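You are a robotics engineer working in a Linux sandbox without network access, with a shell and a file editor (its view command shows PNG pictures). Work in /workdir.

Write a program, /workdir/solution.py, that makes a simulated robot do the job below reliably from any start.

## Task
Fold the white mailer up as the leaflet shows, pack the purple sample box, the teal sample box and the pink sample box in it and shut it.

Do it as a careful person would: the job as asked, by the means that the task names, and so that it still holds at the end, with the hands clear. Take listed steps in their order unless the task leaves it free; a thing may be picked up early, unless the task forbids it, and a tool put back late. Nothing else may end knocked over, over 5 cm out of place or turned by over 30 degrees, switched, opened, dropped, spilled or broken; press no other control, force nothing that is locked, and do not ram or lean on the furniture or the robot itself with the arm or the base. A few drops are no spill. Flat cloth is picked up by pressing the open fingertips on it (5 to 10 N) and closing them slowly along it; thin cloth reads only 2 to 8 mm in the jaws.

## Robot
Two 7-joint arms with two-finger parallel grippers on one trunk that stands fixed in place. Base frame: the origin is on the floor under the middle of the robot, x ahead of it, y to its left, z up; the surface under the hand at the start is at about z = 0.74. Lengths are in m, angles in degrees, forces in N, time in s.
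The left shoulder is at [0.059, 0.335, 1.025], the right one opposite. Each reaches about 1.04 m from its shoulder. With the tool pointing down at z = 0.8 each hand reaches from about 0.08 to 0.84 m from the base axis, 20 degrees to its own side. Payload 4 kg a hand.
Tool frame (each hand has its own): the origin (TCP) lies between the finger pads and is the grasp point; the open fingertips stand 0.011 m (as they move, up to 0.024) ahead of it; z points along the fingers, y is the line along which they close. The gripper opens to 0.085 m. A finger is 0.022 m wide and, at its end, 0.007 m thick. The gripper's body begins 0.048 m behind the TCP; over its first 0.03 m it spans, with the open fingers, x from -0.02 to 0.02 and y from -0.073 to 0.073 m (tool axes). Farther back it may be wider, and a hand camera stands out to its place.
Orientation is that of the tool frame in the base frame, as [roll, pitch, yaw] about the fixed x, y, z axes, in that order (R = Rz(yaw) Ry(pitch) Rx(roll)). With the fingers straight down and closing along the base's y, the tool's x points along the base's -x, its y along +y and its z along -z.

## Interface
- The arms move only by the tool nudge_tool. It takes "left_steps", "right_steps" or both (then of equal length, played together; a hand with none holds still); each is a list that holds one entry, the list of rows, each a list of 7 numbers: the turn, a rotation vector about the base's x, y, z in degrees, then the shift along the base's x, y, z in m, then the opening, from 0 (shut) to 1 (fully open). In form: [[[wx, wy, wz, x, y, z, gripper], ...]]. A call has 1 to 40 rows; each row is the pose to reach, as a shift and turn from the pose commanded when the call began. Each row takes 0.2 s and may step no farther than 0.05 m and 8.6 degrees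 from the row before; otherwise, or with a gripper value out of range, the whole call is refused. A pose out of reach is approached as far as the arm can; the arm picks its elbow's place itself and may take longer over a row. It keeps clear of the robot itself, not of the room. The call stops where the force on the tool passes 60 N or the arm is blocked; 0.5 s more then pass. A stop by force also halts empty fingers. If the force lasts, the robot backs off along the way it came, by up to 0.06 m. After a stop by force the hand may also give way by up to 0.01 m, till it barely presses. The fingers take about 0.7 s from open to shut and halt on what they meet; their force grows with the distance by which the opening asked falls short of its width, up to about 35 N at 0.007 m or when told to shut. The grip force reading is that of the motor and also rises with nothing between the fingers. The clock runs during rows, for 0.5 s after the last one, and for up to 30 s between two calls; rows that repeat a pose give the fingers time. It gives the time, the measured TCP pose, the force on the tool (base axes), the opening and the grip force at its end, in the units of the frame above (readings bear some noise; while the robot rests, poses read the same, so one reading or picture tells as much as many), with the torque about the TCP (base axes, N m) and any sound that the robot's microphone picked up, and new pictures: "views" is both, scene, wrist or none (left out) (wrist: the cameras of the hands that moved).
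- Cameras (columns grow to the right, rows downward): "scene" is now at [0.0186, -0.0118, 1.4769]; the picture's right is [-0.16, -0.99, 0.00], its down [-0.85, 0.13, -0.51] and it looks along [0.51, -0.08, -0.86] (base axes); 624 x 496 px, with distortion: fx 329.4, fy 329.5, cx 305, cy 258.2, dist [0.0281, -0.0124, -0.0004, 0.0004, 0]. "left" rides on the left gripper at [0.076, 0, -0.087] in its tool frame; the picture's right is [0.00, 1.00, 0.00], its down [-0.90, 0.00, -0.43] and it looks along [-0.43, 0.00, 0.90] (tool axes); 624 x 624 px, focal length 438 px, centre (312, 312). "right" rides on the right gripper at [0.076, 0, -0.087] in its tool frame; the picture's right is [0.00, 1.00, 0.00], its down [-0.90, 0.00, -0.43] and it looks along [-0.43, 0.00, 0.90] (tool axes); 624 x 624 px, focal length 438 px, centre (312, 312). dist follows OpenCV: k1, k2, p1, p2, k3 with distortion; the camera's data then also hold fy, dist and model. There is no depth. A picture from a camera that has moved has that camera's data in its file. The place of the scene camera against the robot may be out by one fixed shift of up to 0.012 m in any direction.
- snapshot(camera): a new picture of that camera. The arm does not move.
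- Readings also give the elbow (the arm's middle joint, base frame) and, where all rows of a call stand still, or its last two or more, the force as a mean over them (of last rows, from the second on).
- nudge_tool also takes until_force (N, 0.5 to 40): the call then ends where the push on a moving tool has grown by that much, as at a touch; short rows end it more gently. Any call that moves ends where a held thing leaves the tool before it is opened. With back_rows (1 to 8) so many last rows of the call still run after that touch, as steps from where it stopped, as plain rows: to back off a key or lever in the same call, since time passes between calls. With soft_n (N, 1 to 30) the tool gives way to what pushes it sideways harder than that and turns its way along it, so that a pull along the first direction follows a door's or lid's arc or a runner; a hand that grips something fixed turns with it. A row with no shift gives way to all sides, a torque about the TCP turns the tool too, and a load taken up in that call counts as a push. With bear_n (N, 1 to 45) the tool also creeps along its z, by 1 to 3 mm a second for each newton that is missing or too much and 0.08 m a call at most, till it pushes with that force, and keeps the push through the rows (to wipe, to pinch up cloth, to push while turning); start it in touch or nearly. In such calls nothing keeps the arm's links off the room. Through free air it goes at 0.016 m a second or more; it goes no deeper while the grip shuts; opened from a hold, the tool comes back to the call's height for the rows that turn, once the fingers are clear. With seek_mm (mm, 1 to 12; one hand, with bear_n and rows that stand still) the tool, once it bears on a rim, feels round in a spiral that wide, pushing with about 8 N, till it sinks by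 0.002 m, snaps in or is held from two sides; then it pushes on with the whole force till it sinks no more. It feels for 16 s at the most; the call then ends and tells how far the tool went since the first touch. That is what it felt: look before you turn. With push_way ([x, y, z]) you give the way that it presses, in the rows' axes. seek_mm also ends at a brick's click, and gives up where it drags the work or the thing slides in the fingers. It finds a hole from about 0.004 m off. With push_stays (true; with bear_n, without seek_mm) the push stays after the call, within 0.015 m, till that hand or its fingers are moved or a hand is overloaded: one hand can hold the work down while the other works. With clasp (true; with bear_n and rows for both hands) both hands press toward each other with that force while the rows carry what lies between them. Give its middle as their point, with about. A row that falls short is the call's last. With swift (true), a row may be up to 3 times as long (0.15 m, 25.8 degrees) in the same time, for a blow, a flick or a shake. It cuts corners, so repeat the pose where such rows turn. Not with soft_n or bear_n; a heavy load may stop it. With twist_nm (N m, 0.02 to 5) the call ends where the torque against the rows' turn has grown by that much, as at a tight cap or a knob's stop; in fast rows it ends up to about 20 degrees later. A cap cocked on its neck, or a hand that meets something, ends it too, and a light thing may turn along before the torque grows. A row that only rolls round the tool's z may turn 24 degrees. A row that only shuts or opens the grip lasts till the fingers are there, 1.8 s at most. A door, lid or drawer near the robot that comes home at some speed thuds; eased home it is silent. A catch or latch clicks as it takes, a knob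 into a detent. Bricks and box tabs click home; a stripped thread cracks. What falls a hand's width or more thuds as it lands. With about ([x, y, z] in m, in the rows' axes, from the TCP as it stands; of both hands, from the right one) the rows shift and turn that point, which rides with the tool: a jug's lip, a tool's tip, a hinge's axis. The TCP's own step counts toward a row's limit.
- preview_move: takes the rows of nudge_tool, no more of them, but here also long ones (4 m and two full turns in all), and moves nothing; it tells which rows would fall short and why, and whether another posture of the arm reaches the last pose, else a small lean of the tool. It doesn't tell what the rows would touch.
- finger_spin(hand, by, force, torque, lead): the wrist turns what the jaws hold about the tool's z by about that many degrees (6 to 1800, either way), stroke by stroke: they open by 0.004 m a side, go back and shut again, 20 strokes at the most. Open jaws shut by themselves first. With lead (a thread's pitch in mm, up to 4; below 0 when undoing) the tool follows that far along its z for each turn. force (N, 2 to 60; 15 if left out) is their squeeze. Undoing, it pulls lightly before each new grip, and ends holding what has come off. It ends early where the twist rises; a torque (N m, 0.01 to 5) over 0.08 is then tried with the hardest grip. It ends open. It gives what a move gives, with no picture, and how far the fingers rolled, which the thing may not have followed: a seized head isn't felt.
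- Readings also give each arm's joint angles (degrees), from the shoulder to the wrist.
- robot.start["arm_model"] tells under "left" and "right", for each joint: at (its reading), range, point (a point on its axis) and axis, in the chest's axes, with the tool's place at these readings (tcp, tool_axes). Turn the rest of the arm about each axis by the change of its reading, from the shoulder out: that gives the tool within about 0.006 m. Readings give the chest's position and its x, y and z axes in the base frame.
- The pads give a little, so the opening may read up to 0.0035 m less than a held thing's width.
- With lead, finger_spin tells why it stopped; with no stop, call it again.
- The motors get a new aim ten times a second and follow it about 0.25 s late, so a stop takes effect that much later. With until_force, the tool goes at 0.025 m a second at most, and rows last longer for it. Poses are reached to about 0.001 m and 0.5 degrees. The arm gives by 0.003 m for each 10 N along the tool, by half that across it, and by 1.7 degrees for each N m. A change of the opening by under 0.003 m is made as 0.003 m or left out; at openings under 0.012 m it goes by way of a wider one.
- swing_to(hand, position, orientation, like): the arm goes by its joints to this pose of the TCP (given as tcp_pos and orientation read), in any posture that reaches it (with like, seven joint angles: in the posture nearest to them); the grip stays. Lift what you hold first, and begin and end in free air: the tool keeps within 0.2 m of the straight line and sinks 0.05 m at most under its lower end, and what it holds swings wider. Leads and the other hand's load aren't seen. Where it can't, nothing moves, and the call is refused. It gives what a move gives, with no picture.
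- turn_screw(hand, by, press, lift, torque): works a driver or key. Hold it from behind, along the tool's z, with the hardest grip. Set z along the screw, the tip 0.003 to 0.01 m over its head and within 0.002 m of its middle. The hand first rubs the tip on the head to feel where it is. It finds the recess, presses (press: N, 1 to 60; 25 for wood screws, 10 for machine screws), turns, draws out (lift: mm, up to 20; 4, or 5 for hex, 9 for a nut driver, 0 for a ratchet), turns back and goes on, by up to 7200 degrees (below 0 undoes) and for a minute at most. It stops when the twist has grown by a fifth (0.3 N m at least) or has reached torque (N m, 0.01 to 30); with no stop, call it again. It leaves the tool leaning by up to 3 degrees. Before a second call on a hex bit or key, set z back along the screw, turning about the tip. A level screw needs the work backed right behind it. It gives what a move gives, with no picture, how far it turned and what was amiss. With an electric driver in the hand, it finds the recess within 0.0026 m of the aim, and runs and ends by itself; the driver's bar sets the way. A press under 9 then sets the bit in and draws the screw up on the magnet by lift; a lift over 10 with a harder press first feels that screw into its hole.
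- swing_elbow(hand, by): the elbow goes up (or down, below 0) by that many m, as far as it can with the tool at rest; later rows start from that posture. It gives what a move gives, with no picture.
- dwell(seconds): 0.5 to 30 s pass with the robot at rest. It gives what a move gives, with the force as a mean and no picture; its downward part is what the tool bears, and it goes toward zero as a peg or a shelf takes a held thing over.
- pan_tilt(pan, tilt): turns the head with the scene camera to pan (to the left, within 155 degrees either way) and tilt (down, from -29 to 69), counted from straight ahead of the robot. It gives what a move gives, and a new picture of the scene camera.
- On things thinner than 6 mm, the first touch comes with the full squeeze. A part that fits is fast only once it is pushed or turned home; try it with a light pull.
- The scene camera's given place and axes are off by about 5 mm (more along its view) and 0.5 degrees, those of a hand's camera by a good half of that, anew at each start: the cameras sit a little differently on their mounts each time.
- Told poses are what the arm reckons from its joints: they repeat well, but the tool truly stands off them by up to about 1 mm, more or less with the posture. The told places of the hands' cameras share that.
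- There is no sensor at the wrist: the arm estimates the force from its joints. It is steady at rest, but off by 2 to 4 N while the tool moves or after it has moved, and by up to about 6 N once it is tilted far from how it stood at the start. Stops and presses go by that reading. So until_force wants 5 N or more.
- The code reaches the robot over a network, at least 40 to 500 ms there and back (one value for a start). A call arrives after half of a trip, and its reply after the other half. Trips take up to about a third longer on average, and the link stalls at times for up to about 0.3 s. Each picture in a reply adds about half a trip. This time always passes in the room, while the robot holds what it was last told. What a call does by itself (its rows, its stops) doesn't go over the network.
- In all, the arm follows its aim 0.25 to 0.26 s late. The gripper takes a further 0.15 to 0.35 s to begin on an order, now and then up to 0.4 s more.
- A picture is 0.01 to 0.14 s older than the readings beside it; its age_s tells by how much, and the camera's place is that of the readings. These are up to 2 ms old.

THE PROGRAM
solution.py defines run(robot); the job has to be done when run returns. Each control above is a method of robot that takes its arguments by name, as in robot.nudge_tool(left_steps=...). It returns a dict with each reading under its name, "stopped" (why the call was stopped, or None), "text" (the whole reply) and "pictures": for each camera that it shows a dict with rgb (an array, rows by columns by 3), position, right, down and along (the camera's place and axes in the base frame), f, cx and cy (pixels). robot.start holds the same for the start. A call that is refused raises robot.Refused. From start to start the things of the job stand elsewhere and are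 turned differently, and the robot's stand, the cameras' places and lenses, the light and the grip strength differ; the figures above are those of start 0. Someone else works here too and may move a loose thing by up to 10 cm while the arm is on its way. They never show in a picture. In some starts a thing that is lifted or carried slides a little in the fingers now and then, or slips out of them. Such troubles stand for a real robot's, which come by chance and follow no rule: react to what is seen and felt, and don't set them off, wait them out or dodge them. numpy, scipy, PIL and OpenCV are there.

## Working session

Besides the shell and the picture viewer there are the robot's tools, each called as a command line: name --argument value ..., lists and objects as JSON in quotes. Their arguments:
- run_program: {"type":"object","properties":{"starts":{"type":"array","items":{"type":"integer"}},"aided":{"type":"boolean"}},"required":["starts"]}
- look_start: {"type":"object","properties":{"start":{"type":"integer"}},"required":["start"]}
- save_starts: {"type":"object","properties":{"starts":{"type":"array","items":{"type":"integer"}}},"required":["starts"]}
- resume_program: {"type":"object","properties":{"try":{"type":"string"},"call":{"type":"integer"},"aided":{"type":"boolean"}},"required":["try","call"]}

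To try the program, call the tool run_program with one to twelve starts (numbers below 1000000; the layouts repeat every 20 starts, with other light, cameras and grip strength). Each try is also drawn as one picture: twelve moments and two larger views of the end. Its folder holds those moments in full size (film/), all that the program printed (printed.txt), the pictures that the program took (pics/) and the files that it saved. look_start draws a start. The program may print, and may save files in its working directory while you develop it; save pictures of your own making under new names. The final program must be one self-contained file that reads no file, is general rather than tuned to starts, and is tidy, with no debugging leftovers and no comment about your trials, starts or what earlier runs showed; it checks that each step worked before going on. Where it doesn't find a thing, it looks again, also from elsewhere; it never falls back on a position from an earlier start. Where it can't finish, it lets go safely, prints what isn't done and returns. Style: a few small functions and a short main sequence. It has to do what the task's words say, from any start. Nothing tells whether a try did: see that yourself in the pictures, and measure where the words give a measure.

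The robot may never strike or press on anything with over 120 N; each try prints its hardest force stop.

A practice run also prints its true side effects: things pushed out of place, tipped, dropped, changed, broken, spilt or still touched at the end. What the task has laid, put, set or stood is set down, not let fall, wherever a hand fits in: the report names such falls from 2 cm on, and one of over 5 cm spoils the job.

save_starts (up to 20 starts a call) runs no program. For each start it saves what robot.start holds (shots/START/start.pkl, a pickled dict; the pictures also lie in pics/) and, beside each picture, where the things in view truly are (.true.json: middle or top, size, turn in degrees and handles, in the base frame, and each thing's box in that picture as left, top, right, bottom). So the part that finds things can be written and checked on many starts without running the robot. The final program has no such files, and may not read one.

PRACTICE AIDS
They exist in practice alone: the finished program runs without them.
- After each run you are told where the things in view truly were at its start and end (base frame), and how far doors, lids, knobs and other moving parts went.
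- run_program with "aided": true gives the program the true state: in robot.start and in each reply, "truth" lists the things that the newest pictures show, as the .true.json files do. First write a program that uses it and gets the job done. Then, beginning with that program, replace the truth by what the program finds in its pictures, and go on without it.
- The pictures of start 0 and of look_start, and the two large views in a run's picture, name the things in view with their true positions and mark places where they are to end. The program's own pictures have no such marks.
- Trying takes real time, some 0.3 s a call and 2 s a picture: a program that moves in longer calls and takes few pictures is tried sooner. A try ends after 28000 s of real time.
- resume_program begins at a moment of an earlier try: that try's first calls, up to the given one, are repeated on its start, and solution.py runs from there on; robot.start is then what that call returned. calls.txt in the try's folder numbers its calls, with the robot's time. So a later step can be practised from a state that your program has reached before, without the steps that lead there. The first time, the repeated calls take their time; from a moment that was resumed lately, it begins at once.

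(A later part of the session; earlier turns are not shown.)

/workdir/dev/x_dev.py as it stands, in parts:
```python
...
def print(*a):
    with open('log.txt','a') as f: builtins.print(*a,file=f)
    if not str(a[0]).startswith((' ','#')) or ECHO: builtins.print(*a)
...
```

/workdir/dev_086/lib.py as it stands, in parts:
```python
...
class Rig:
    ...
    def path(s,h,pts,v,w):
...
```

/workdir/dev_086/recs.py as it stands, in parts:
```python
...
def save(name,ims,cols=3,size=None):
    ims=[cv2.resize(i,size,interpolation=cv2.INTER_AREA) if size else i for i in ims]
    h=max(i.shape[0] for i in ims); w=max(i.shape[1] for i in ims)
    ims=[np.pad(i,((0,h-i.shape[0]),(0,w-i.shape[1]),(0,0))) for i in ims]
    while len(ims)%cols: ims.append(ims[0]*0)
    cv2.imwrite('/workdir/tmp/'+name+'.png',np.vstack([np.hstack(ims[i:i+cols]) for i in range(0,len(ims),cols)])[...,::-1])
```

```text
truly, parts that move: white mailer right inner wall turns from 90 (shut) to 0 (open) degrees: 0 at the start, 0 to 99.3 on the way, 86 at the end; white mailer right wall top turns from 90 (shut) to 0 (open) degrees: 0 at the start, -1 to 98.7 on the way, 93.4 at the end; white mailer right outer wall turns from 90 (shut) to 0 (open) degrees: -0 at the start, -0.1 to 90.4 on the way, 89.6 at the end; white mailer right back ear turns from 90 (shut) to 0 (open) degrees: 0 at the start, -2.3 to 142.4 on the way, 89.5 at the end; white mailer right front ear turns from 90 (shut) to 0 (open) degrees: -0 at the start, -31.7 to 152 on the way, 89.5 at the end; white mailer right lid wing turns from 90 (shut) to 0 (open) degrees: 0 at the start, -1.4 to 170.3 on the way, 98.9 at the end; white mailer left back ear turns from 90 (shut) to 0 (open) degrees: 0 at the start, -1.3 to 144.1 on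 the way, 89.5 at the end; white mailer left lid wing turns from 90 (shut) to 0 (open) degrees: 0 at the start, 0 to 167.5 on the way, 96.7 at the end
The mailer is folded, packed and shut.

start 736: the program ran to its end; ended at 1546 s after 589 calls; force stops 0; side effects: none; picture: runs/093_start736/film.png
truly, at the start (base frame, m): white mailer middle [0.325, 0.03, 0.741], turned -89.0 degrees; purple sample box middle [0.391, 0.303, 0.748], turned 28.0 degrees; white mailer inside top [0.329, 0.03, 0.743], turned -89.0 degrees; teal sample box middle [0.493, 0.236, 0.748], turned 90.0 degrees; pink sample box middle [0.522, -0.146, 0.748], turned -41.0 degrees; white mailer right back ear middle [0.413, -0.079, 0.741], turned to 0.0 degrees (shut 90.0, open 0.0); white mailer right lid wing middle [0.501, -0.069, 0.741], turned to 0.0 degrees (shut 90.0, open 0.0); white mailer back wall middle [0.414, 0.031, 0.741], turned to -0.0 degrees (shut 90.0, open 0.0); white mailer lid middle [0.5, 0.032, 0.741], turned to -0.0 degrees (shut 90.0, open 0.0); white mailer right outer wall middle [0.327, -0.09, 0.741], turned to -0.0 degrees (shut 90.0, open 0.0); white mailer right wall top middle [0.327, -0.125, 0.741], turned to 0.0 degrees (shut 90.0, open 0.0); white mailer right inner wall middle [0.327, -0.159, 0.741], turned to 0.0 degrees (shut 90.0, open 0.0); white mailer tuck flap middle [0.583, 0.032, 0.741], turned to -0.0 degrees (shut 90.0, open 0.0); white mailer right front ear middle [0.24, -0.081, 0.741], turned to -0.0 degrees (shut 90.0, open 0.0); white mailer left lid wing middle [0.499, 0.132, 0.741], turned to 0.0 degrees (shut 90.0, open 0.0); white mailer left back ear middle [0.411, 0.141, 0.741], turned to 0.0 degrees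 (shut 90.0, open 0.0)
truly, at the end (base frame, m): white mailer left wall top middle [0.339, 0.133, 0.804], turned to 93.3 degrees (shut 90.0, open 0.0); white mailer right wall top middle [0.337, -0.038, 0.804], turned to 92.3 degrees (shut 90.0, open 0.0); white mailer left lid wing middle [0.341, 0.121, 0.779], turned to 97.4 degrees (shut 90.0, open 0.0); white mailer right lid wing middle [0.339, -0.026, 0.779], turned to 97.7 degrees (shut 90.0, open 0.0); white mailer left outer wall middle [0.339, 0.136, 0.773], turned to 89.6 degrees (shut 90.0, open 0.0); white mailer right outer wall middle [0.337, -0.041, 0.773], turned to 89.6 degrees (shut 90.0, open 0.0); white mailer left inner wall middle [0.339, 0.129, 0.773], turned to 86.0 degrees (shut 90.0, open 0.0); white mailer right inner wall middle [0.337, -0.034, 0.773], turned to 87.1 degrees (shut 90.0, open 0.0); white mailer lid middle [0.339, 0.047, 0.803], turned to 91.5 degrees (shut 90.0, open 0.0); white mailer front wall middle [0.281, 0.048, 0.773], turned to 89.6 degrees (shut 90.0, open 0.0); white mailer tuck flap middle [0.285, 0.048, 0.773], turned to 88.1 degrees (shut 90.0, open 0.0); white mailer back wall middle [0.394, 0.047, 0.773], turned to 90.6 degrees (shut 90.0, open 0.0)
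truly, parts that move: white mailer right back ear turns from 90 (shut) to 0 (open) degrees: 0 at the start, -2 to 142.8 on the way, 89.5 at the end; white mailer right lid wing turns from 90 (shut) to 0 (open) degrees: 0 at the start, -1.4 to 168.2 on the way, 97.7 at the end; white mailer back wall turns from 90 (shut) to 0 (open) degrees: -0 at the start, -0 to 92.4 on the way, 90.6 at the end; white mailer lid turns from 90 (shut) to 0 (open) degrees: -0 at the start, -5.8 to 91.5 on the way, 91.5 at the end; white mailer right outer wall turns from 90 (shut) to 0 (open) degrees: -0 at the start, -0.1 to 90.5 on the way, 89.6 at the end; white mailer right wall top turns from 90 (shut) to 0 (open) degrees: 0 at the start, -0.6 to 98.8 on the way, 92.3 at the end; white mailer right inner wall turns from 90 (shut) to 0 (open) degrees: 0 at the start, 0 to 110 on the way, 87.1 at the end; white mailer tuck flap turns from 90 (shut) to 0 (open) degrees: -0 at the start, -1.9 to 106.9 on the way, 88.1 at the end
The mailer is folded, packed and shut.

start 740: the program ran to its end; ended at 1599 s after 606 calls; force stops 0; side effects: none; picture: runs/093_start740/film.png
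truly, at the start (base frame, m): white mailer middle [0.348, -0.003, 0.741], turned -114.0 degrees; purple sample box middle [0.557, 0.227, 0.748], turned -35.0 degrees; white mailer inside top [0.352, -0.005, 0.743], turned -114.0 degrees; teal sample box middle [0.587, 0.12, 0.748], turned 122.0 degrees; pink sample box middle [0.464, -0.257, 0.748], turned -82.0 degrees; white mailer right lid wing middle [0.466, -0.167, 0.741], turned to 0.0 degrees (shut 90.0, open 0.0); white mailer tuck flap middle [0.583, -0.109, 0.741], turned to -0.0 degrees (shut 90.0, open 0.0); white mailer lid middle [0.507, -0.075, 0.741], turned to -0.0 degrees (shut 90.0, open 0.0); white mailer right back ear middle [0.382, -0.139, 0.741], turned to 0.0 degrees (shut 90.0, open 0.0); white mailer back wall middle [0.429, -0.04, 0.741], turned to -0.0 degrees (shut 90.0, open 0.0); white mailer left inner wall middle [0.426, 0.169, 0.741], turned to 0.0 degrees (shut 90.0, open 0.0); white mailer left lid wing middle [0.549, 0.016, 0.741], turned to 0.0 degrees (shut 90.0, open 0.0); white mailer left wall top middle [0.412, 0.138, 0.741], turned to 0.0 degrees (shut 90.0, open 0.0); white mailer right outer wall middle [0.299, -0.113, 0.741], turned to -0.0 degrees (shut 90.0, open 0.0); white mailer left outer wall middle [0.398, 0.106, 0.741], turned to -0.0 degrees (shut 90.0, open 0.0); white mailer left back ear middle [0.472, 0.061, 0.741], turned to 0.0 degrees (shut 90.0, open 0.0)
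truly, at the end (base frame, m): white mailer middle [0.351, -0.005, 0.741], turned -112.0 degrees; white mailer left wall top middle [0.382, 0.074, 0.804], turned to 92.6 degrees (shut 90.0, open 0.0); white mailer right wall top middle [0.319, -0.084, 0.804], turned to 92.5 degrees (shut 90.0, open 0.0); white mailer left lid wing middle [0.379, 0.063, 0.78], turned to 99.4 degrees (shut 90.0, open 0.0); white mailer right lid wing middle [0.325, -0.075, 0.779], turned to 95.8 degrees (shut 90.0, open 0.0); white mailer left outer wall middle [0.383, 0.077, 0.773], turned to 89.6 degrees (shut 90.0, open 0.0); white mailer right outer wall middle [0.318, -0.087, 0.773], turned to 89.6 degrees (shut 90.0, open 0.0); white mailer left inner wall middle [0.381, 0.071, 0.773], turned to 86.7 degrees (shut 90.0, open 0.0); white mailer right inner wall middle [0.321, -0.081, 0.773], turned to 86.9 degrees (shut 90.0, open 0.0); white mailer lid middle [0.352, -0.005, 0.802], turned to 91.5 degrees (shut 90.0, open 0.0); white mailer front wall middle [0.298, 0.016, 0.773], turned to 89.5 degrees (shut 90.0, open 0.0); white mailer tuck flap middle [0.301, 0.015, 0.772], turned to 88.1 degrees (shut 90.0, open 0.0); white mailer back wall middle [0.403, -0.026, 0.773], turned to 90.6 degrees (shut 90.0, open 0.0)
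truly, parts that move: white mailer right lid wing turns from 90 (shut) to 0 (open) degrees: 0 at the start, -1.4 to 166.3 on the way, 95.8 at the end; white mailer tuck flap turns from 90 (shut) to 0 (open) degrees: -0 at the start, -1.7 to 104.5 on the way, 88.1 at the end; white mailer lid turns from 90 (shut) to 0 (open) degrees: -0 at the start, -5.7 to 91.5 on the way, 91.5 at the end; white mailer right back ear turns from 90 (shut) to 0 (open) degrees: 0 at the start, -1.3 to 139.4 on the way, 89.5 at the end; white mailer back wall turns from 90 (shut) to 0 (open) degrees: -0 at the start, -0 to 92.5 on the way, 90.6 at the end; white mailer left inner wall turns from 90 (shut) to 0 (open) degrees: 0 at the start, 0 to 109.6 on the way, 86.7 at the end; white mailer left lid wing turns from 90 (shut) to 0 (open) degrees: 0 at the start, 0 to 171.6 on the way, 99.4 at the end; white mailer left wall top turns from 90 (shut) to 0 (open) degrees: 0 at the start, -0.6 to 98.9 on the way, 92.6 at the end
The mailer is folded, packed and shut.

start 767: the program ran to its end; ended at 1620 s after 586 calls; force stops 0; side effects: none; picture: runs/093_start767/film.png
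truly, at the start (base frame, m): white mailer middle [0.333, 0.095, 0.741], turned -98.0 degrees; purple sample box middle [0.532, 0.258, 0.748], turned -173.0 degrees; white mailer inside top [0.337, 0.095, 0.743], turned -98.0 degrees; teal sample box middle [0.523, 0.412, 0.748], turned -178.0 degrees; pink sample box middle [0.436, -0.136, 0.748], turned 8.0 degrees; white mailer right lid wing middle [0.491, -0.029, 0.741], turned to 0.0 degrees (shut 90.0, open 0.0); white mailer right back ear middle [0.402, -0.026, 0.741], turned to 0.0 degrees (shut 90.0, open 0.0); white mailer tuck flap middle [0.587, 0.058, 0.741], turned to -0.0 degrees (shut 90.0, open 0.0); white mailer lid middle [0.505, 0.07, 0.741], turned to -0.0 degrees (shut 90.0, open 0.0); white mailer back wall middle [0.42, 0.082, 0.741], turned to -0.0 degrees (shut 90.0, open 0.0); white mailer right wall top middle [0.31, -0.058, 0.741], turned to 0.0 degrees (shut 90.0, open 0.0); white mailer right outer wall middle [0.315, -0.023, 0.741], turned to -0.0 degrees (shut 90.0, open 0.0); white mailer right inner wall middle [0.305, -0.092, 0.741], turned to 0.0 degrees (shut 90.0, open 0.0); white mailer left lid wing middle [0.52, 0.169, 0.741], turned to 0.0 degrees (shut 90.0, open 0.0); pinch roller middle [0.58, 0.58, 0.751], turned -90.0 degrees; teal box middle [0.49, -0.37, 0.758], turned -90.0 degrees
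truly, at the end (base frame, m): white mailer middle [0.337, 0.092, 0.741], turned -98.0 degrees; white mailer left wall top middle [0.348, 0.176, 0.804], turned to 92.6 degrees (shut 90.0, open 0.0); white mailer right wall top middle [0.325, 0.007, 0.804], turned to 92.8 degrees (shut 90.0, open 0.0); white mailer left lid wing middle [0.348, 0.163, 0.78], turned to 100.4 degrees (shut 90.0, open 0.0); white mailer right lid wing middle [0.328, 0.018, 0.779], turned to 96.2 degrees (shut 90.0, open 0.0); white mailer left outer wall middle [0.349, 0.179, 0.773], turned to 89.6 degrees (shut 90.0, open 0.0); white mailer right outer wall middle [0.325, 0.004, 0.773], turned to 89.6 degrees (shut 90.0, open 0.0); white mailer left inner wall middle [0.348, 0.172, 0.773], turned to 86.7 degrees (shut 90.0, open 0.0); white mailer right inner wall middle [0.326, 0.011, 0.773], turned to 86.5 degrees (shut 90.0, open 0.0); white mailer lid middle [0.338, 0.091, 0.802], turned to 91.5 degrees (shut 90.0, open 0.0); white mailer front wall middle [0.281, 0.099, 0.773], turned to 89.6 degrees (shut 90.0, open 0.0); white mailer tuck flap middle [0.284, 0.099, 0.772], turned to 88.1 degrees (shut 90.0, open 0.0); white mailer back wall middle [0.392, 0.084, 0.773], turned to 90.7 degrees (shut 90.0, open 0.0)
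truly, parts that move: white mailer right lid wing turns from 90 (shut) to 0 (open) degrees: 0 at the start, -1.4 to 166.7 on the way, 96.2 at the end; white mailer right back ear turns from 90 (shut) to 0 (open) degrees: 0 at the start, -1.3 to 139.8 on the way, 89.5 at the end; white mailer tuck flap turns from 90 (shut) to 0 (open) degrees: -0 at the start, -1.5 to 105.7 on the way, 88.1 at the end; white mailer lid turns from 90 (shut) to 0 (open) degrees: -0 at the start, -5.9 to 91.5 on the way, 91.5 at the end; white mailer back wall turns from 90 (shut) to 0 (open) degrees: -0 at the start, -0 to 92.4 on the way, 90.7 at the end; white mailer right wall top turns from 90 (shut) to 0 (open) degrees: 0 at the start, -0.6 to 98.6 on the way, 92.8 at the end; white mailer right outer wall turns from 90 (shut) to 0 (open) degrees: -0 at the start, -0.1 to 90.5 on the way, 89.6 at the end; white mailer right inner wall turns from 90 (shut) to 0 (open) degrees: 0 at the start, 0 to 103 on the way, 86.5 at the end
The mailer is folded, packed and shut.

start 783: the program ran to its end; ended at 1687 s after 603 calls; force stops 0; side effects: none; picture: runs/093_start783/film.png
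truly, at the start (base frame, m): white mailer middle [0.409, -0.047, 0.741], turned -96.0 degrees; purple sample box middle [0.382, 0.246, 0.748], turned 51.0 degrees; white mailer inside top [0.413, -0.047, 0.743], turned -96.0 degrees; teal sample box middle [0.587, 0.142, 0.748], turned -155.0 degrees; pink sample box middle [0.519, -0.257, 0.748], turned -175.0 degrees; white mailer left inner wall middle [0.428, 0.142, 0.741], turned to 0.0 degrees (shut 90.0, open 0.0); white mailer left wall top middle [0.424, 0.107, 0.741], turned to 0.0 degrees (shut 90.0, open 0.0); white mailer left outer wall middle [0.421, 0.073, 0.741], turned to -0.0 degrees (shut 90.0, open 0.0); white mailer left back ear middle [0.506, 0.054, 0.741], turned to 0.0 degrees (shut 90.0, open 0.0); white mailer left lid wing middle [0.593, 0.036, 0.741], turned to 0.0 degrees (shut 90.0, open 0.0); white mailer left front ear middle [0.333, 0.071, 0.741], turned to -0.0 degrees (shut 90.0, open 0.0); white mailer right outer wall middle [0.397, -0.166, 0.741], turned to -0.0 degrees (shut 90.0, open 0.0); white mailer right wall top middle [0.393, -0.201, 0.741], turned to 0.0 degrees (shut 90.0, open 0.0); white mailer right inner wall middle [0.39, -0.235, 0.741], turned to 0.0 degrees (shut 90.0, open 0.0); white mailer right back ear middle [0.484, -0.165, 0.741], turned to 0.0 degrees (shut 90.0, open 0.0); white mailer right front ear middle [0.311, -0.147, 0.741], turned to -0.0 degrees (shut 90.0, open 0.0)
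truly, at the end (base frame, m): white mailer right wall top middle [0.402, -0.131, 0.804], turned to 92.5 degrees (shut 90.0, open 0.0); white mailer left wall top middle [0.423, 0.038, 0.804], turned to 92.3 degrees (shut 90.0, open 0.0); white mailer left lid wing middle [0.423, 0.027, 0.779], turned to 96.7 degrees (shut 90.0, open 0.0); white mailer right lid wing middle [0.405, -0.118, 0.779], turned to 100.6 degrees (shut 90.0, open 0.0); white mailer right outer wall middle [0.402, -0.134, 0.773], turned to 89.6 degrees (shut 90.0, open 0.0); white mailer left outer wall middle [0.423, 0.042, 0.773], turned to 89.6 degrees (shut 90.0, open 0.0); white mailer right inner wall middle [0.403, -0.127, 0.773], turned to 86.9 degrees (shut 90.0, open 0.0); white mailer left inner wall middle [0.422, 0.035, 0.773], turned to 87.0 degrees (shut 90.0, open 0.0); white mailer lid middle [0.413, -0.046, 0.802], turned to 91.5 degrees (shut 90.0, open 0.0); white mailer front wall middle [0.356, -0.039, 0.773], turned to 89.6 degrees (shut 90.0, open 0.0); white mailer tuck flap middle [0.359, -0.04, 0.772], turned to 88.1 degrees (shut 90.0, open 0.0); white mailer back wall middle [0.468, -0.053, 0.773], turned to 90.8 degrees (shut 90.0, open 0.0)
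truly, parts that move: white mailer left inner wall turns from 90 (shut) to 0 (open) degrees: 0 at the start, 0 to 110.5 on the way, 87 at the end; white mailer left wall top turns from 90 (shut) to 0 (open) degrees: 0 at the start, -0.6 to 98.9 on the way, 92.3 at the end; white mailer left outer wall turns from 90 (shut) to 0 (open) degrees: -0 at the start, -0 to 90.5 on the way, 89.6 at the end; white mailer left back ear turns from 90 (shut) to 0 (open) degrees: 0 at the start, -2.1 to 140.4 on the way, 89.5 at the end; white mailer left lid wing turns from 90 (shut) to 0 (open) degrees: 0 at the start, 0 to 166.1 on the way, 96.7 at the end; white mailer left front ear turns from 90 (shut) to 0 (open) degrees: -0 at the start, -28.7 to 155.5 on the way, 89.5 at the end; white mailer right outer wall turns from 90 (shut) to 0 (open) degrees: -0 at the start, -0.1 to 90.5 on the way, 89.6 at the end; white mailer right wall top turns from 90 (shut) to 0 (open) degrees: 0 at the start, -0.5 to 98.7 on the way, 92.5 at the end
The mailer is folded, packed and shut.

start 812: the program ran to its end; ended at 1639 s after 608 calls; force stops 0; side effects: none; picture: runs/093_start812/film.png
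truly, at the start (base frame, m): white mailer middle [0.41, 0.168, 0.741], turned -69.0 degrees; purple sample box middle [0.48, 0.426, 0.748], turned 67.0 degrees; white mailer inside top [0.414, 0.17, 0.743], turned -69.0 degrees; teal sample box middle [0.612, 0.432, 0.748], turned -86.0 degrees; pink sample box middle [0.63, -0.02, 0.748], turned -67.0 degrees; roller bush middle [0.55, 0.67, 0.745], turned -90.0 degrees; pinch roller middle [0.63, 0.63, 0.751], turned -90.0 degrees; roller bush middle [0.55, 0.73, 0.745], turned -90.0 degrees; white mailer right front ear middle [0.37, 0.034, 0.741], turned to -0.0 degrees (shut 90.0, open 0.0); drive roller middle [0.63, 0.715, 0.751], turned -90.0 degrees; post cap middle [0.705, 0.615, 0.748], turned 90.0 degrees; white mailer right wall top middle [0.467, 0.024, 0.741], turned to 0.0 degrees (shut 90.0, open 0.0); white mailer right inner wall middle [0.479, -0.008, 0.741], turned to 0.0 degrees (shut 90.0, open 0.0); white mailer right outer wall middle [0.454, 0.056, 0.741], turned to -0.0 degrees (shut 90.0, open 0.0); tape guide middle [0.715, 0.665, 0.76], turned -90.0 degrees; white mailer left lid wing middle [0.537, 0.325, 0.741], turned to 0.0 degrees (shut 90.0, open 0.0)
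truly, at the end (base frame, m): white mailer left wall top middle [0.373, 0.243, 0.804], turned to 92.7 degrees (shut 90.0, open 0.0); white mailer right wall top middle [0.435, 0.084, 0.804], turned to 92.3 degrees (shut 90.0, open 0.0); white mailer left lid wing middle [0.379, 0.233, 0.779], turned to 97.6 degrees (shut 90.0, open 0.0); white mailer right lid wing middle [0.432, 0.095, 0.779], turned to 97.2 degrees (shut 90.0, open 0.0); white mailer left outer wall middle [0.372, 0.246, 0.773], turned to 89.6 degrees (shut 90.0, open 0.0); white mailer right outer wall middle [0.436, 0.081, 0.773], turned to 89.6 degrees (shut 90.0, open 0.0); white mailer left inner wall middle [0.375, 0.239, 0.773], turned to 86.7 degrees (shut 90.0, open 0.0); white mailer right inner wall middle [0.433, 0.088, 0.773], turned to 87.0 degrees (shut 90.0, open 0.0); white mailer lid middle [0.405, 0.164, 0.803], turned to 91.5 degrees (shut 90.0, open 0.0); white mailer front wall middle [0.351, 0.143, 0.773], turned to 89.6 degrees (shut 90.0, open 0.0); white mailer tuck flap middle [0.354, 0.144, 0.773], turned to 88.1 degrees (shut 90.0, open 0.0); white mailer back wall middle [0.456, 0.184, 0.773], turned to 90.6 degrees (shut 90.0, open 0.0)
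truly, parts that move: white mailer right front ear turns from 90 (shut) to 0 (open) degrees: -0 at the start, -29.9 to 151.3 on the way, 89.5 at the end; white mailer right wall top turns from 90 (shut) to 0 (open) degrees: 0 at the start, -0.5 to 98.6 on the way, 92.3 at the end; white mailer right inner wall turns from 90 (shut) to 0 (open) degrees: 0 at the start, 0 to 109.7 on the way, 87 at the end; white mailer right outer wall turns from 90 (shut) to 0 (open) degrees: -0 at the start, -0.1 to 90.5 on the way, 89.6 at the end; white mailer left lid wing turns from 90 (shut) to 0 (open) degrees: 0 at the start, 0 to 168.9 on the way, 97.6 at the end; white mailer front wall turns from 90 (shut) to 0 (open) degrees: 0 at the start, 0 to 149.2 on the way, 89.6 at the end; white mailer right back ear turns from 90 (shut) to 0 (open) degrees: 0 at the start, -2.3 to 142.6 on the way, 89.5 at the end; white mailer left back ear turns from 90 (shut) to 0 (open) degrees: 0 at the start, -1.3 to 148.3 on the way, 89.5 at the end
The mailer is folded, packed and shut.

start 839: the program ran to its end; ended at 1484 s after 596 calls; force stops 0; side effects: none; picture: runs/093_start839/film.png
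truly, at the start (base frame, m): white mailer middle [0.503, 0.064, 0.741], turned -90.0 degrees; purple sample box middle [0.577, 0.346, 0.748], turned -86.0 degrees; white mailer inside top [0.507, 0.064, 0.743], turned -90.0 degrees; teal sample box middle [0.703, 0.358, 0.748], turned 169.0 degrees; pink sample box middle [0.738, -0.131, 0.748], turned 98.0 degrees; white mailer right wall top middle [0.501, -0.091, 0.741], turned to 0.0 degrees (shut 90.0, open 0.0); white mailer right inner wall middle [0.501, -0.125, 0.741], turned to 0.0 degrees (shut 90.0, open 0.0); white mailer right outer wall middle [0.502, -0.056, 0.741], turned to -0.0 degrees (shut 90.0, open 0.0); white mailer right back ear middle [0.588, -0.046, 0.741], turned to 0.0 degrees (shut 90.0, open 0.0); white mailer right front ear middle [0.415, -0.045, 0.741], turned to -0.0 degrees (shut 90.0, open 0.0); white mailer right lid wing middle [0.677, -0.037, 0.741], turned to 0.0 degrees (shut 90.0, open 0.0); white mailer back wall middle [0.591, 0.064, 0.741], turned to -0.0 degrees (shut 90.0, open 0.0); white mailer front wall middle [0.415, 0.065, 0.741], turned to 0.0 degrees (shut 90.0, open 0.0); white mailer lid middle [0.677, 0.063, 0.741], turned to -0.0 degrees (shut 90.0, open 0.0); white mailer left inner wall middle [0.504, 0.253, 0.741], turned to 0.0 degrees (shut 90.0, open 0.0); white mailer left wall top middle [0.504, 0.219, 0.741], turned to 0.0 degrees (shut 90.0, open 0.0)
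truly, at the end (base frame, m): white mailer right wall top middle [0.5, -0.021, 0.804], turned to 92.2 degrees (shut 90.0, open 0.0); white mailer left wall top middle [0.503, 0.15, 0.804], turned to 92.7 degrees (shut 90.0, open 0.0); white mailer right lid wing middle [0.501, -0.01, 0.779], turned to 95.9 degrees (shut 90.0, open 0.0); white mailer left lid wing middle [0.504, 0.138, 0.78], turned to 99.9 degrees (shut 90.0, open 0.0); white mailer right outer wall middle [0.5, -0.024, 0.773], turned to 89.6 degrees (shut 90.0, open 0.0); white mailer left outer wall middle [0.503, 0.153, 0.773], turned to 89.6 degrees (shut 90.0, open 0.0); white mailer right inner wall middle [0.5, -0.017, 0.773], turned to 87.2 degrees (shut 90.0, open 0.0); white mailer left inner wall middle [0.502, 0.146, 0.773], turned to 86.7 degrees (shut 90.0, open 0.0); white mailer lid middle [0.502, 0.065, 0.802], turned to 91.5 degrees (shut 90.0, open 0.0); white mailer front wall middle [0.444, 0.066, 0.773], turned to 89.6 degrees (shut 90.0, open 0.0); white mailer tuck flap middle [0.448, 0.066, 0.772], turned to 88.1 degrees (shut 90.0, open 0.0); white mailer back wall middle [0.557, 0.064, 0.773], turned to 90.6 degrees (shut 90.0, open 0.0)
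truly, parts that move: white mailer right wall top turns from 90 (shut) to 0 (open) degrees: 0 at the start, -0.7 to 95.2 on the way, 92.2 at the end; white mailer right inner wall turns from 90 (shut) to 0 (open) degrees: 0 at the start, 0 to 110.4 on the way, 87.2 at the end; white mailer right outer wall turns from 90 (shut) to 0 (open) degrees: -0 at the start, -0 to 90.6 on the way, 89.6 at the end; white mailer right back ear turns from 90 (shut) to 0 (open) degrees: 0 at the start, -2.5 to 139.6 on the way, 89.5 at the end; white mailer right front ear turns from 90 (shut) to 0 (open) degrees: -0 at the start, -26 to 153.8 on the way, 89.5 at the end; white mailer right lid wing turns from 90 (shut) to 0 (open) degrees: 0 at the start, -1.4 to 165.6 on the way, 95.9 at the end; white mailer back wall turns from 90 (shut) to 0 (open) degrees: -0 at the start, -0 to 92.4 on the way, 90.6 at the end; white mailer front wall turns from 90 (shut) to 0 (open) degrees: 0 at the start, 0 to 147.6 on the way, 89.6 at the end
The mailer is folded, packed and shut.
```

```bash
cd /workdir; md5sum solution.py
```

```text
bb474a442ee1ed510592c4ede52e866d  solution.py
```

```bash
cd /workdir && md5sum solution.py && wc -l solution.py && ls runs | tail -15 && ls runs/093_601 && ls runs/093_601/pics | head -100 && cat runs/093_601/printed.txt
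```

```text
bb474a442ee1ed510592c4ede52e866d  solution.py
1268 solution.py
090_start421
091_start421
092_start421
093_start601
093_start625
093_start649
093_start673
093_start682
093_start710
093_start736
093_start740
093_start767
093_start783
093_start812
093_start839ls: cannot access 'runs/093_601': No such file or directory
```

```bash
cd /workdir && python3 - <<'E'
import glob,os
from PIL import Image, ImageDraw
ds=sorted(glob.glob('runs/093_*'))
ds=[d for d in ds if os.path.isdir(d)]
print(ds)
for name,idx in (('open',-13),('shut',-1)):
    M=Image.new('RGB',(4*400,3*400))
    for i,d in enumerate(ds):
        p=sorted(glob.glob(d+'/pics/*.png'))[idx]
        im=Image.open(p).convert('RGB').crop((112,70,512,470))
        ImageDraw.Draw(im).text((4,4),d[-3:]+' '+os.path.basename(p),fill=(255,0,0))
        M.paste(im,((i%4)*400,(i//4)*400))
    M.save(f'/tmp/m093_{name}.png')
E
```

```text
['runs/093_start601', 'runs/093_start625', 'runs/093_start649', 'runs/093_start673', 'runs/093_start682', 'runs/093_start710', 'runs/093_start736', 'runs/093_start740', 'runs/093_start767', 'runs/093_start783', 'runs/093_start812', 'runs/093_start839']
```

View /tmp/m093_open.png

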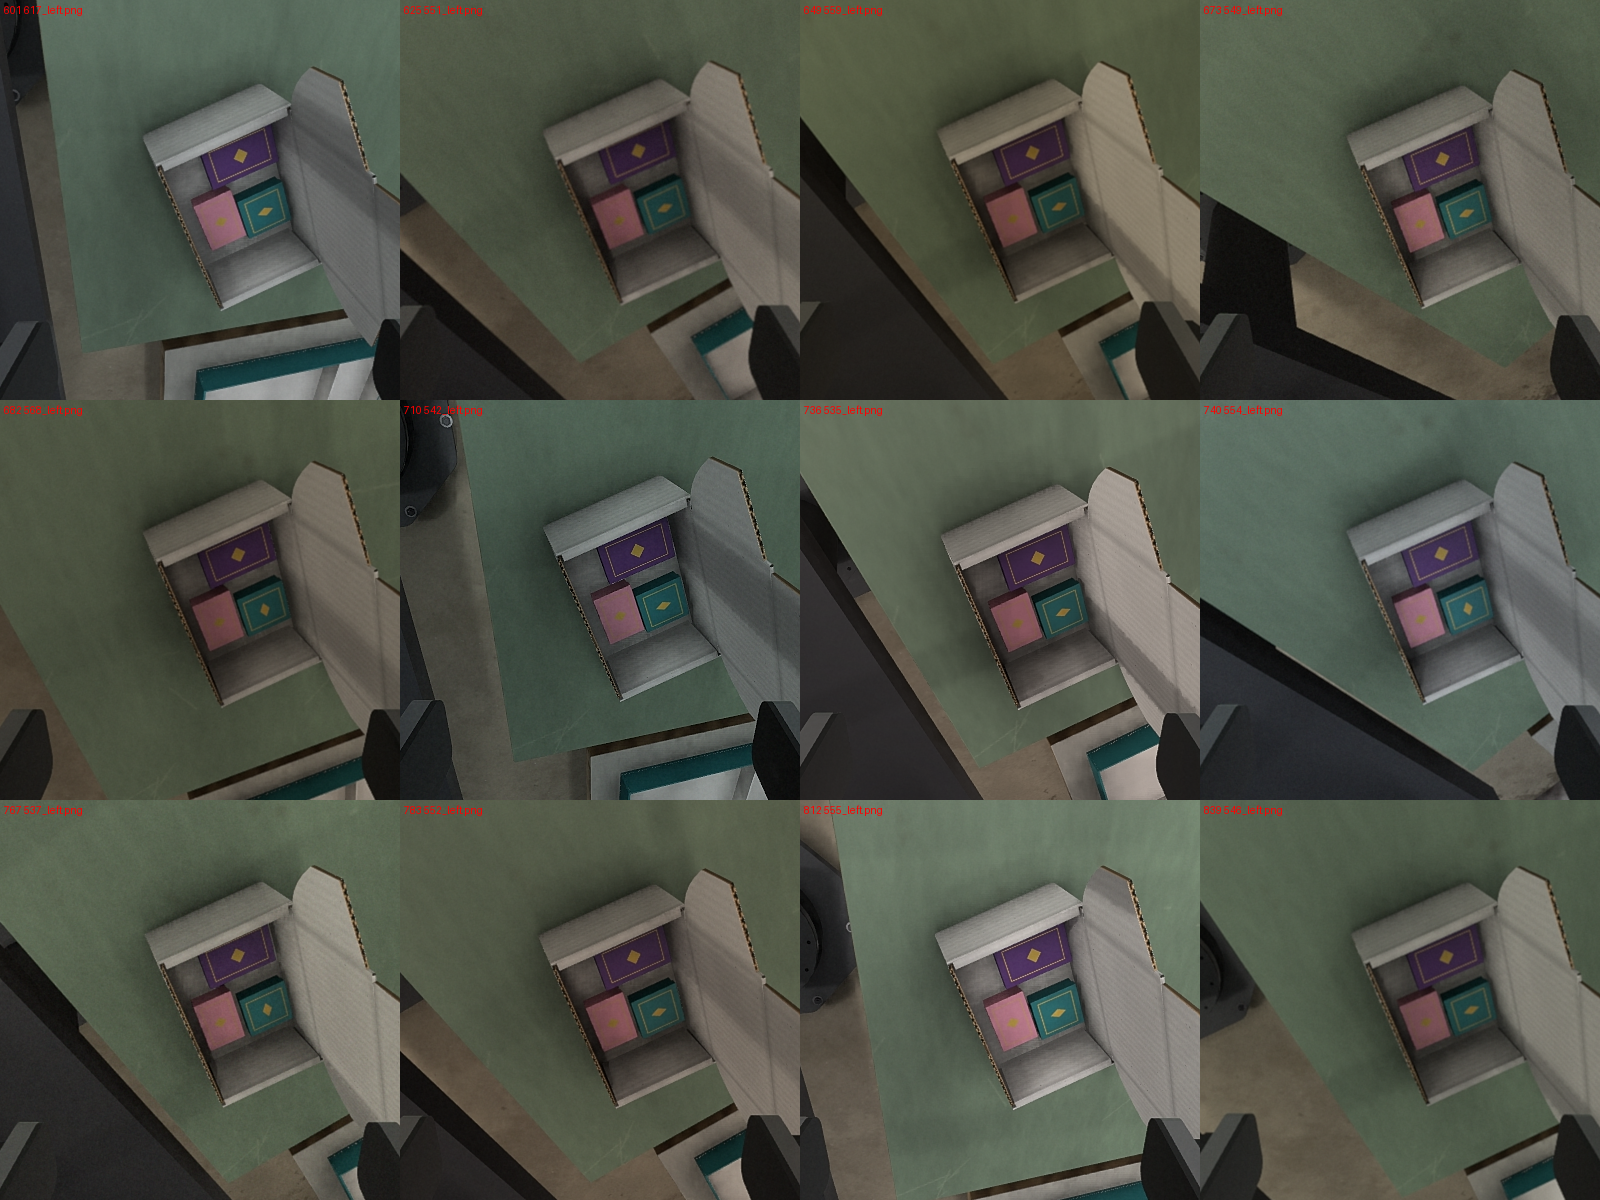

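View /tmp/m093_shut.png

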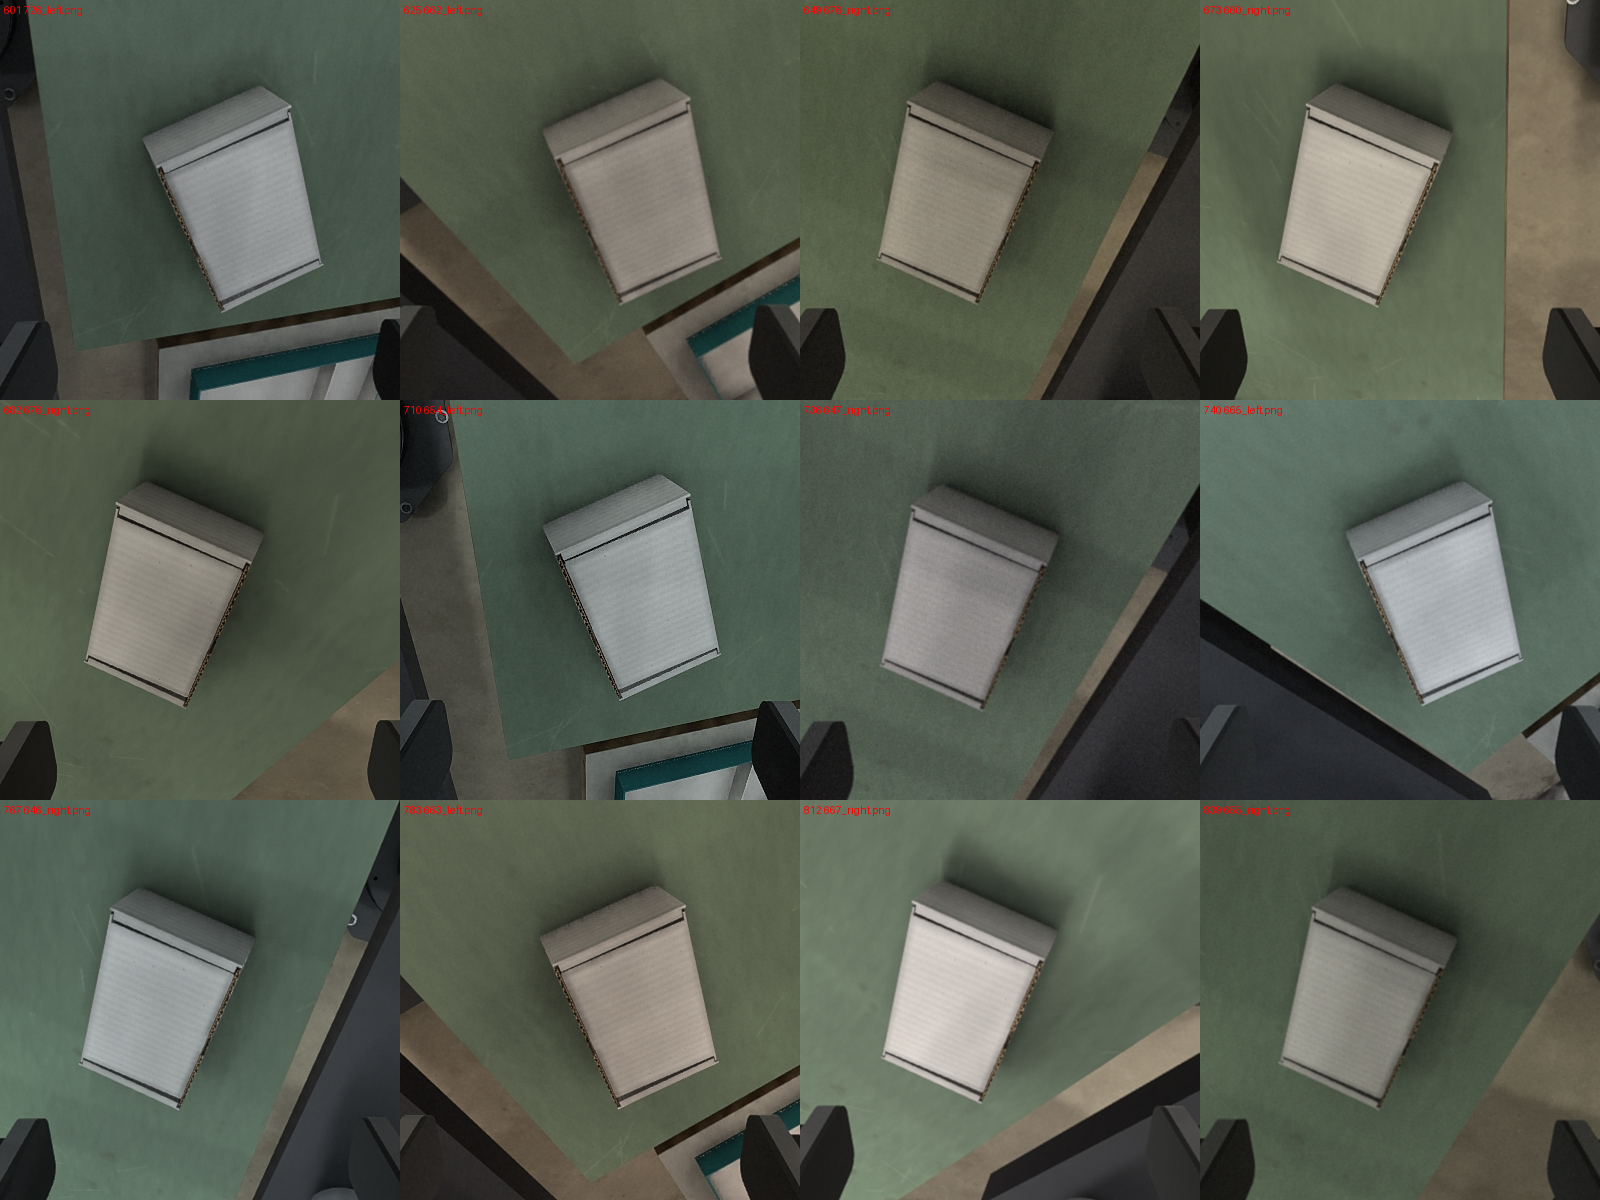

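```bash
cd /workdir && ls runs/093_start601 && ls runs/093_start601/pics | grep png | tr '\n' ' ' && cat runs/093_start601/printed.txt && cat runs/093_start601/calls.txt | cut -c1-150 | sed -n 60,160p
```

```text
calls.txt
film
film.png
pics
printed.txt
solution.py
000_left.png 000_right.png 000_scene.png 007_scene.png 011_right.png 016_right.png 025_left.png 031_left.png 045_right.png 046_left.png 075_left.png 076_right.png 100_left.png 101_right.png 127_left.png 128_right.png 149_left.png 150_right.png 188_right.png 189_left.png 227_left.png 228_right.png 248_left.png 249_right.png 272_left.png 273_right.png 298_right.png 299_left.png 341_right.png 342_left.png 367_left.png 368_right.png 407_left.png 408_right.png 415_left.png 416_right.png 424_left.png 426_left.png 428_left.png 432_left.png 436_left.png 454_left.png 455_right.png 462_left.png 463_right.png 470_left.png 472_left.png 474_left.png 478_left.png 483_left.png 500_left.png 501_right.png 508_left.png 509_right.png 517_right.png 519_right.png 527_right.png 528_left.png 535_right.png 536_left.png 544_right.png 546_right.png 548_right.png 552_right.png 570_right.png 571_left.png 578_right.png 579_left.png 587_right.png 589_right.png 591_right.png 595_right.png 599_right.png 616_right.png 617_left.png 634_left.png 635_right.png 652_right.png 653_left.png 672_right.png 673_left.png 691_right.png 692_left.png 708_right.png 709_left.png 725_right.png 726_left.png pack pink was cut short: it does not lie flat where it was seen
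The mailer is folded, packed and shut.
60 183.6 s nudge_tool
61 185.4 s nudge_tool
62 187.0 s nudge_tool
63 193.1 s nudge_tool
64 194.0 s nudge_tool
65 194.9 s nudge_tool
66 199.6 s dwell
67 201.9 s nudge_tool
68 205.2 s nudge_tool
69 210.0 s swing_to
70 211.2 s nudge_tool
71 213.5 s nudge_tool
72 216.6 s swing_to
73 219.0 s nudge_tool
74 221.1 s nudge_tool
75 221.3 s snapshot
76 221.7 s snapshot
77 228.3 s nudge_tool
78 234.6 s swing_to
79 236.8 s nudge_tool
80 248.0 s swing_to
81 250.8 s nudge_tool
82 252.3 s nudge_tool
83 253.4 s nudge_tool
84 254.3 s nudge_tool
85 257.2 s nudge_tool
86 259.3 s nudge_tool
87 268.0 s nudge_tool
88 269.9 s nudge_tool
89 272.6 s dwell
90 275.9 s nudge_tool
91 278.1 s nudge_tool
92 280.9 s swing_to
93 283.6 s nudge_tool
94 294.4 s swing_to
95 297.3 s nudge_tool
96 299.4 s nudge_tool
97 299.6 s snapshot
98 299.9 s snapshot
99 309.6 s nudge_tool
100 314.7 s swing_to
101 316.4 s nudge_tool
102 317.9 s swing_to
103 320.0 s nudge_tool
104 321.8 s nudge_tool
105 323.5 s nudge_tool
106 331.3 s nudge_tool
107 337.0 s dwell
108 340.7 s nudge_tool
109 342.9 s nudge_tool
110 344.7 s swing_to
111 346.0 s nudge_tool
112 348.1 s nudge_tool
113 351.3 s swing_to
114 353.6 s nudge_tool
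115 355.6 s nudge_tool
116 355.8 s snapshot
117 356.2 s snapshot
118 363.6 s nudge_tool
119 365.4 s swing_to
120 368.8 s nudge_tool
121 373.1 s swing_to
122 375.2 s nudge_tool
123 377.2 s nudge_tool
124 378.8 s nudge_tool
125 379.7 s nudge_tool
126 381.3 s swing_to
127 383.6 s nudge_tool
128 388.1 s nudge_tool
129 392.8 s dwell
130 394.8 s nudge_tool
131 396.9 s nudge_tool
132 405.9 s swing_to
133 408.0 s nudge_tool
134 413.3 s nudge_tool
135 418.0 s dwell
136 420.3 s nudge_tool
137 422.6 s nudge_tool
138 427.6 s swing_to
139 430.6 s nudge_tool
140 437.7 s nudge_tool
141 442.4 s dwell
142 444.9 s nudge_tool
143 447.1 s nudge_tool
144 454.2 s swing_to
145 455.3 s nudge_tool
146 458.8 s nudge_tool
147 461.1 s swing_to
148 463.9 s nudge_tool
149 466.0 s nudge_tool
150 466.2 s snapshot
151 466.6 s snapshot
152 479.2 s nudge_tool
153 484.2 s swing_to
154 486.6 s nudge_tool
155 488.0 s swing_to
156 490.3 s nudge_tool
157 492.2 s nudge_tool
158 493.6 s nudge_tool
159 494.5 s nudge_tool
160 496.6 s nudge_tool
```

```bash
cd /workdir && python3 - <<'E'
from PIL import Image, ImageDraw
d='runs/093_start601/pics/'
ns=['000_scene','500_left','517_right','519_right','527_right','544_right','546_right','548_right','552_right','570_right','571_left','587_right','589_right','591_right','595_right','599_right']
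M=Image.new('RGB',(4*420,4*420))
for i,n in enumerate(ns):
    im=Image.open(d+n+'.png').convert('RGB'); im.thumbnail((420,420))
    ImageDraw.Draw(im).text((4,4),n,fill=(255,0,0))
    M.paste(im,((i%4)*420,(i//4)*420))
M.save('/tmp/p601.png')
E
grep -n "def pack\|def pick\|def take\|def fetch\|def attempt\|cut short\|lie flat\|^def run" solution.py; for d in runs/093_*; do echo $d $(ls $d/pics/*.png | wc -l) $(wc -l < $d/calls.txt); done
```

```text
732:            print(f'{what} was cut short: {why}')
1069:            raise Failed('it does not lie flat where it was seen')
1073:def take(g, sample, tip, hand, exact=True):
1076:    An exact grip needs it to lie flat, and to sit as planned; any other grip just has to hold.
1153:def pack(g, name):
1256:def run(robot):
runs/093_start601 87 664
runs/093_start625 73 601
runs/093_start649 75 616
runs/093_start673 73 602
runs/093_start682 73 615
runs/093_start710 73 597
runs/093_start736 73 589
runs/093_start740 73 606
runs/093_start767 73 586
runs/093_start783 73 603
runs/093_start812 73 608
runs/093_start839 73 596
```

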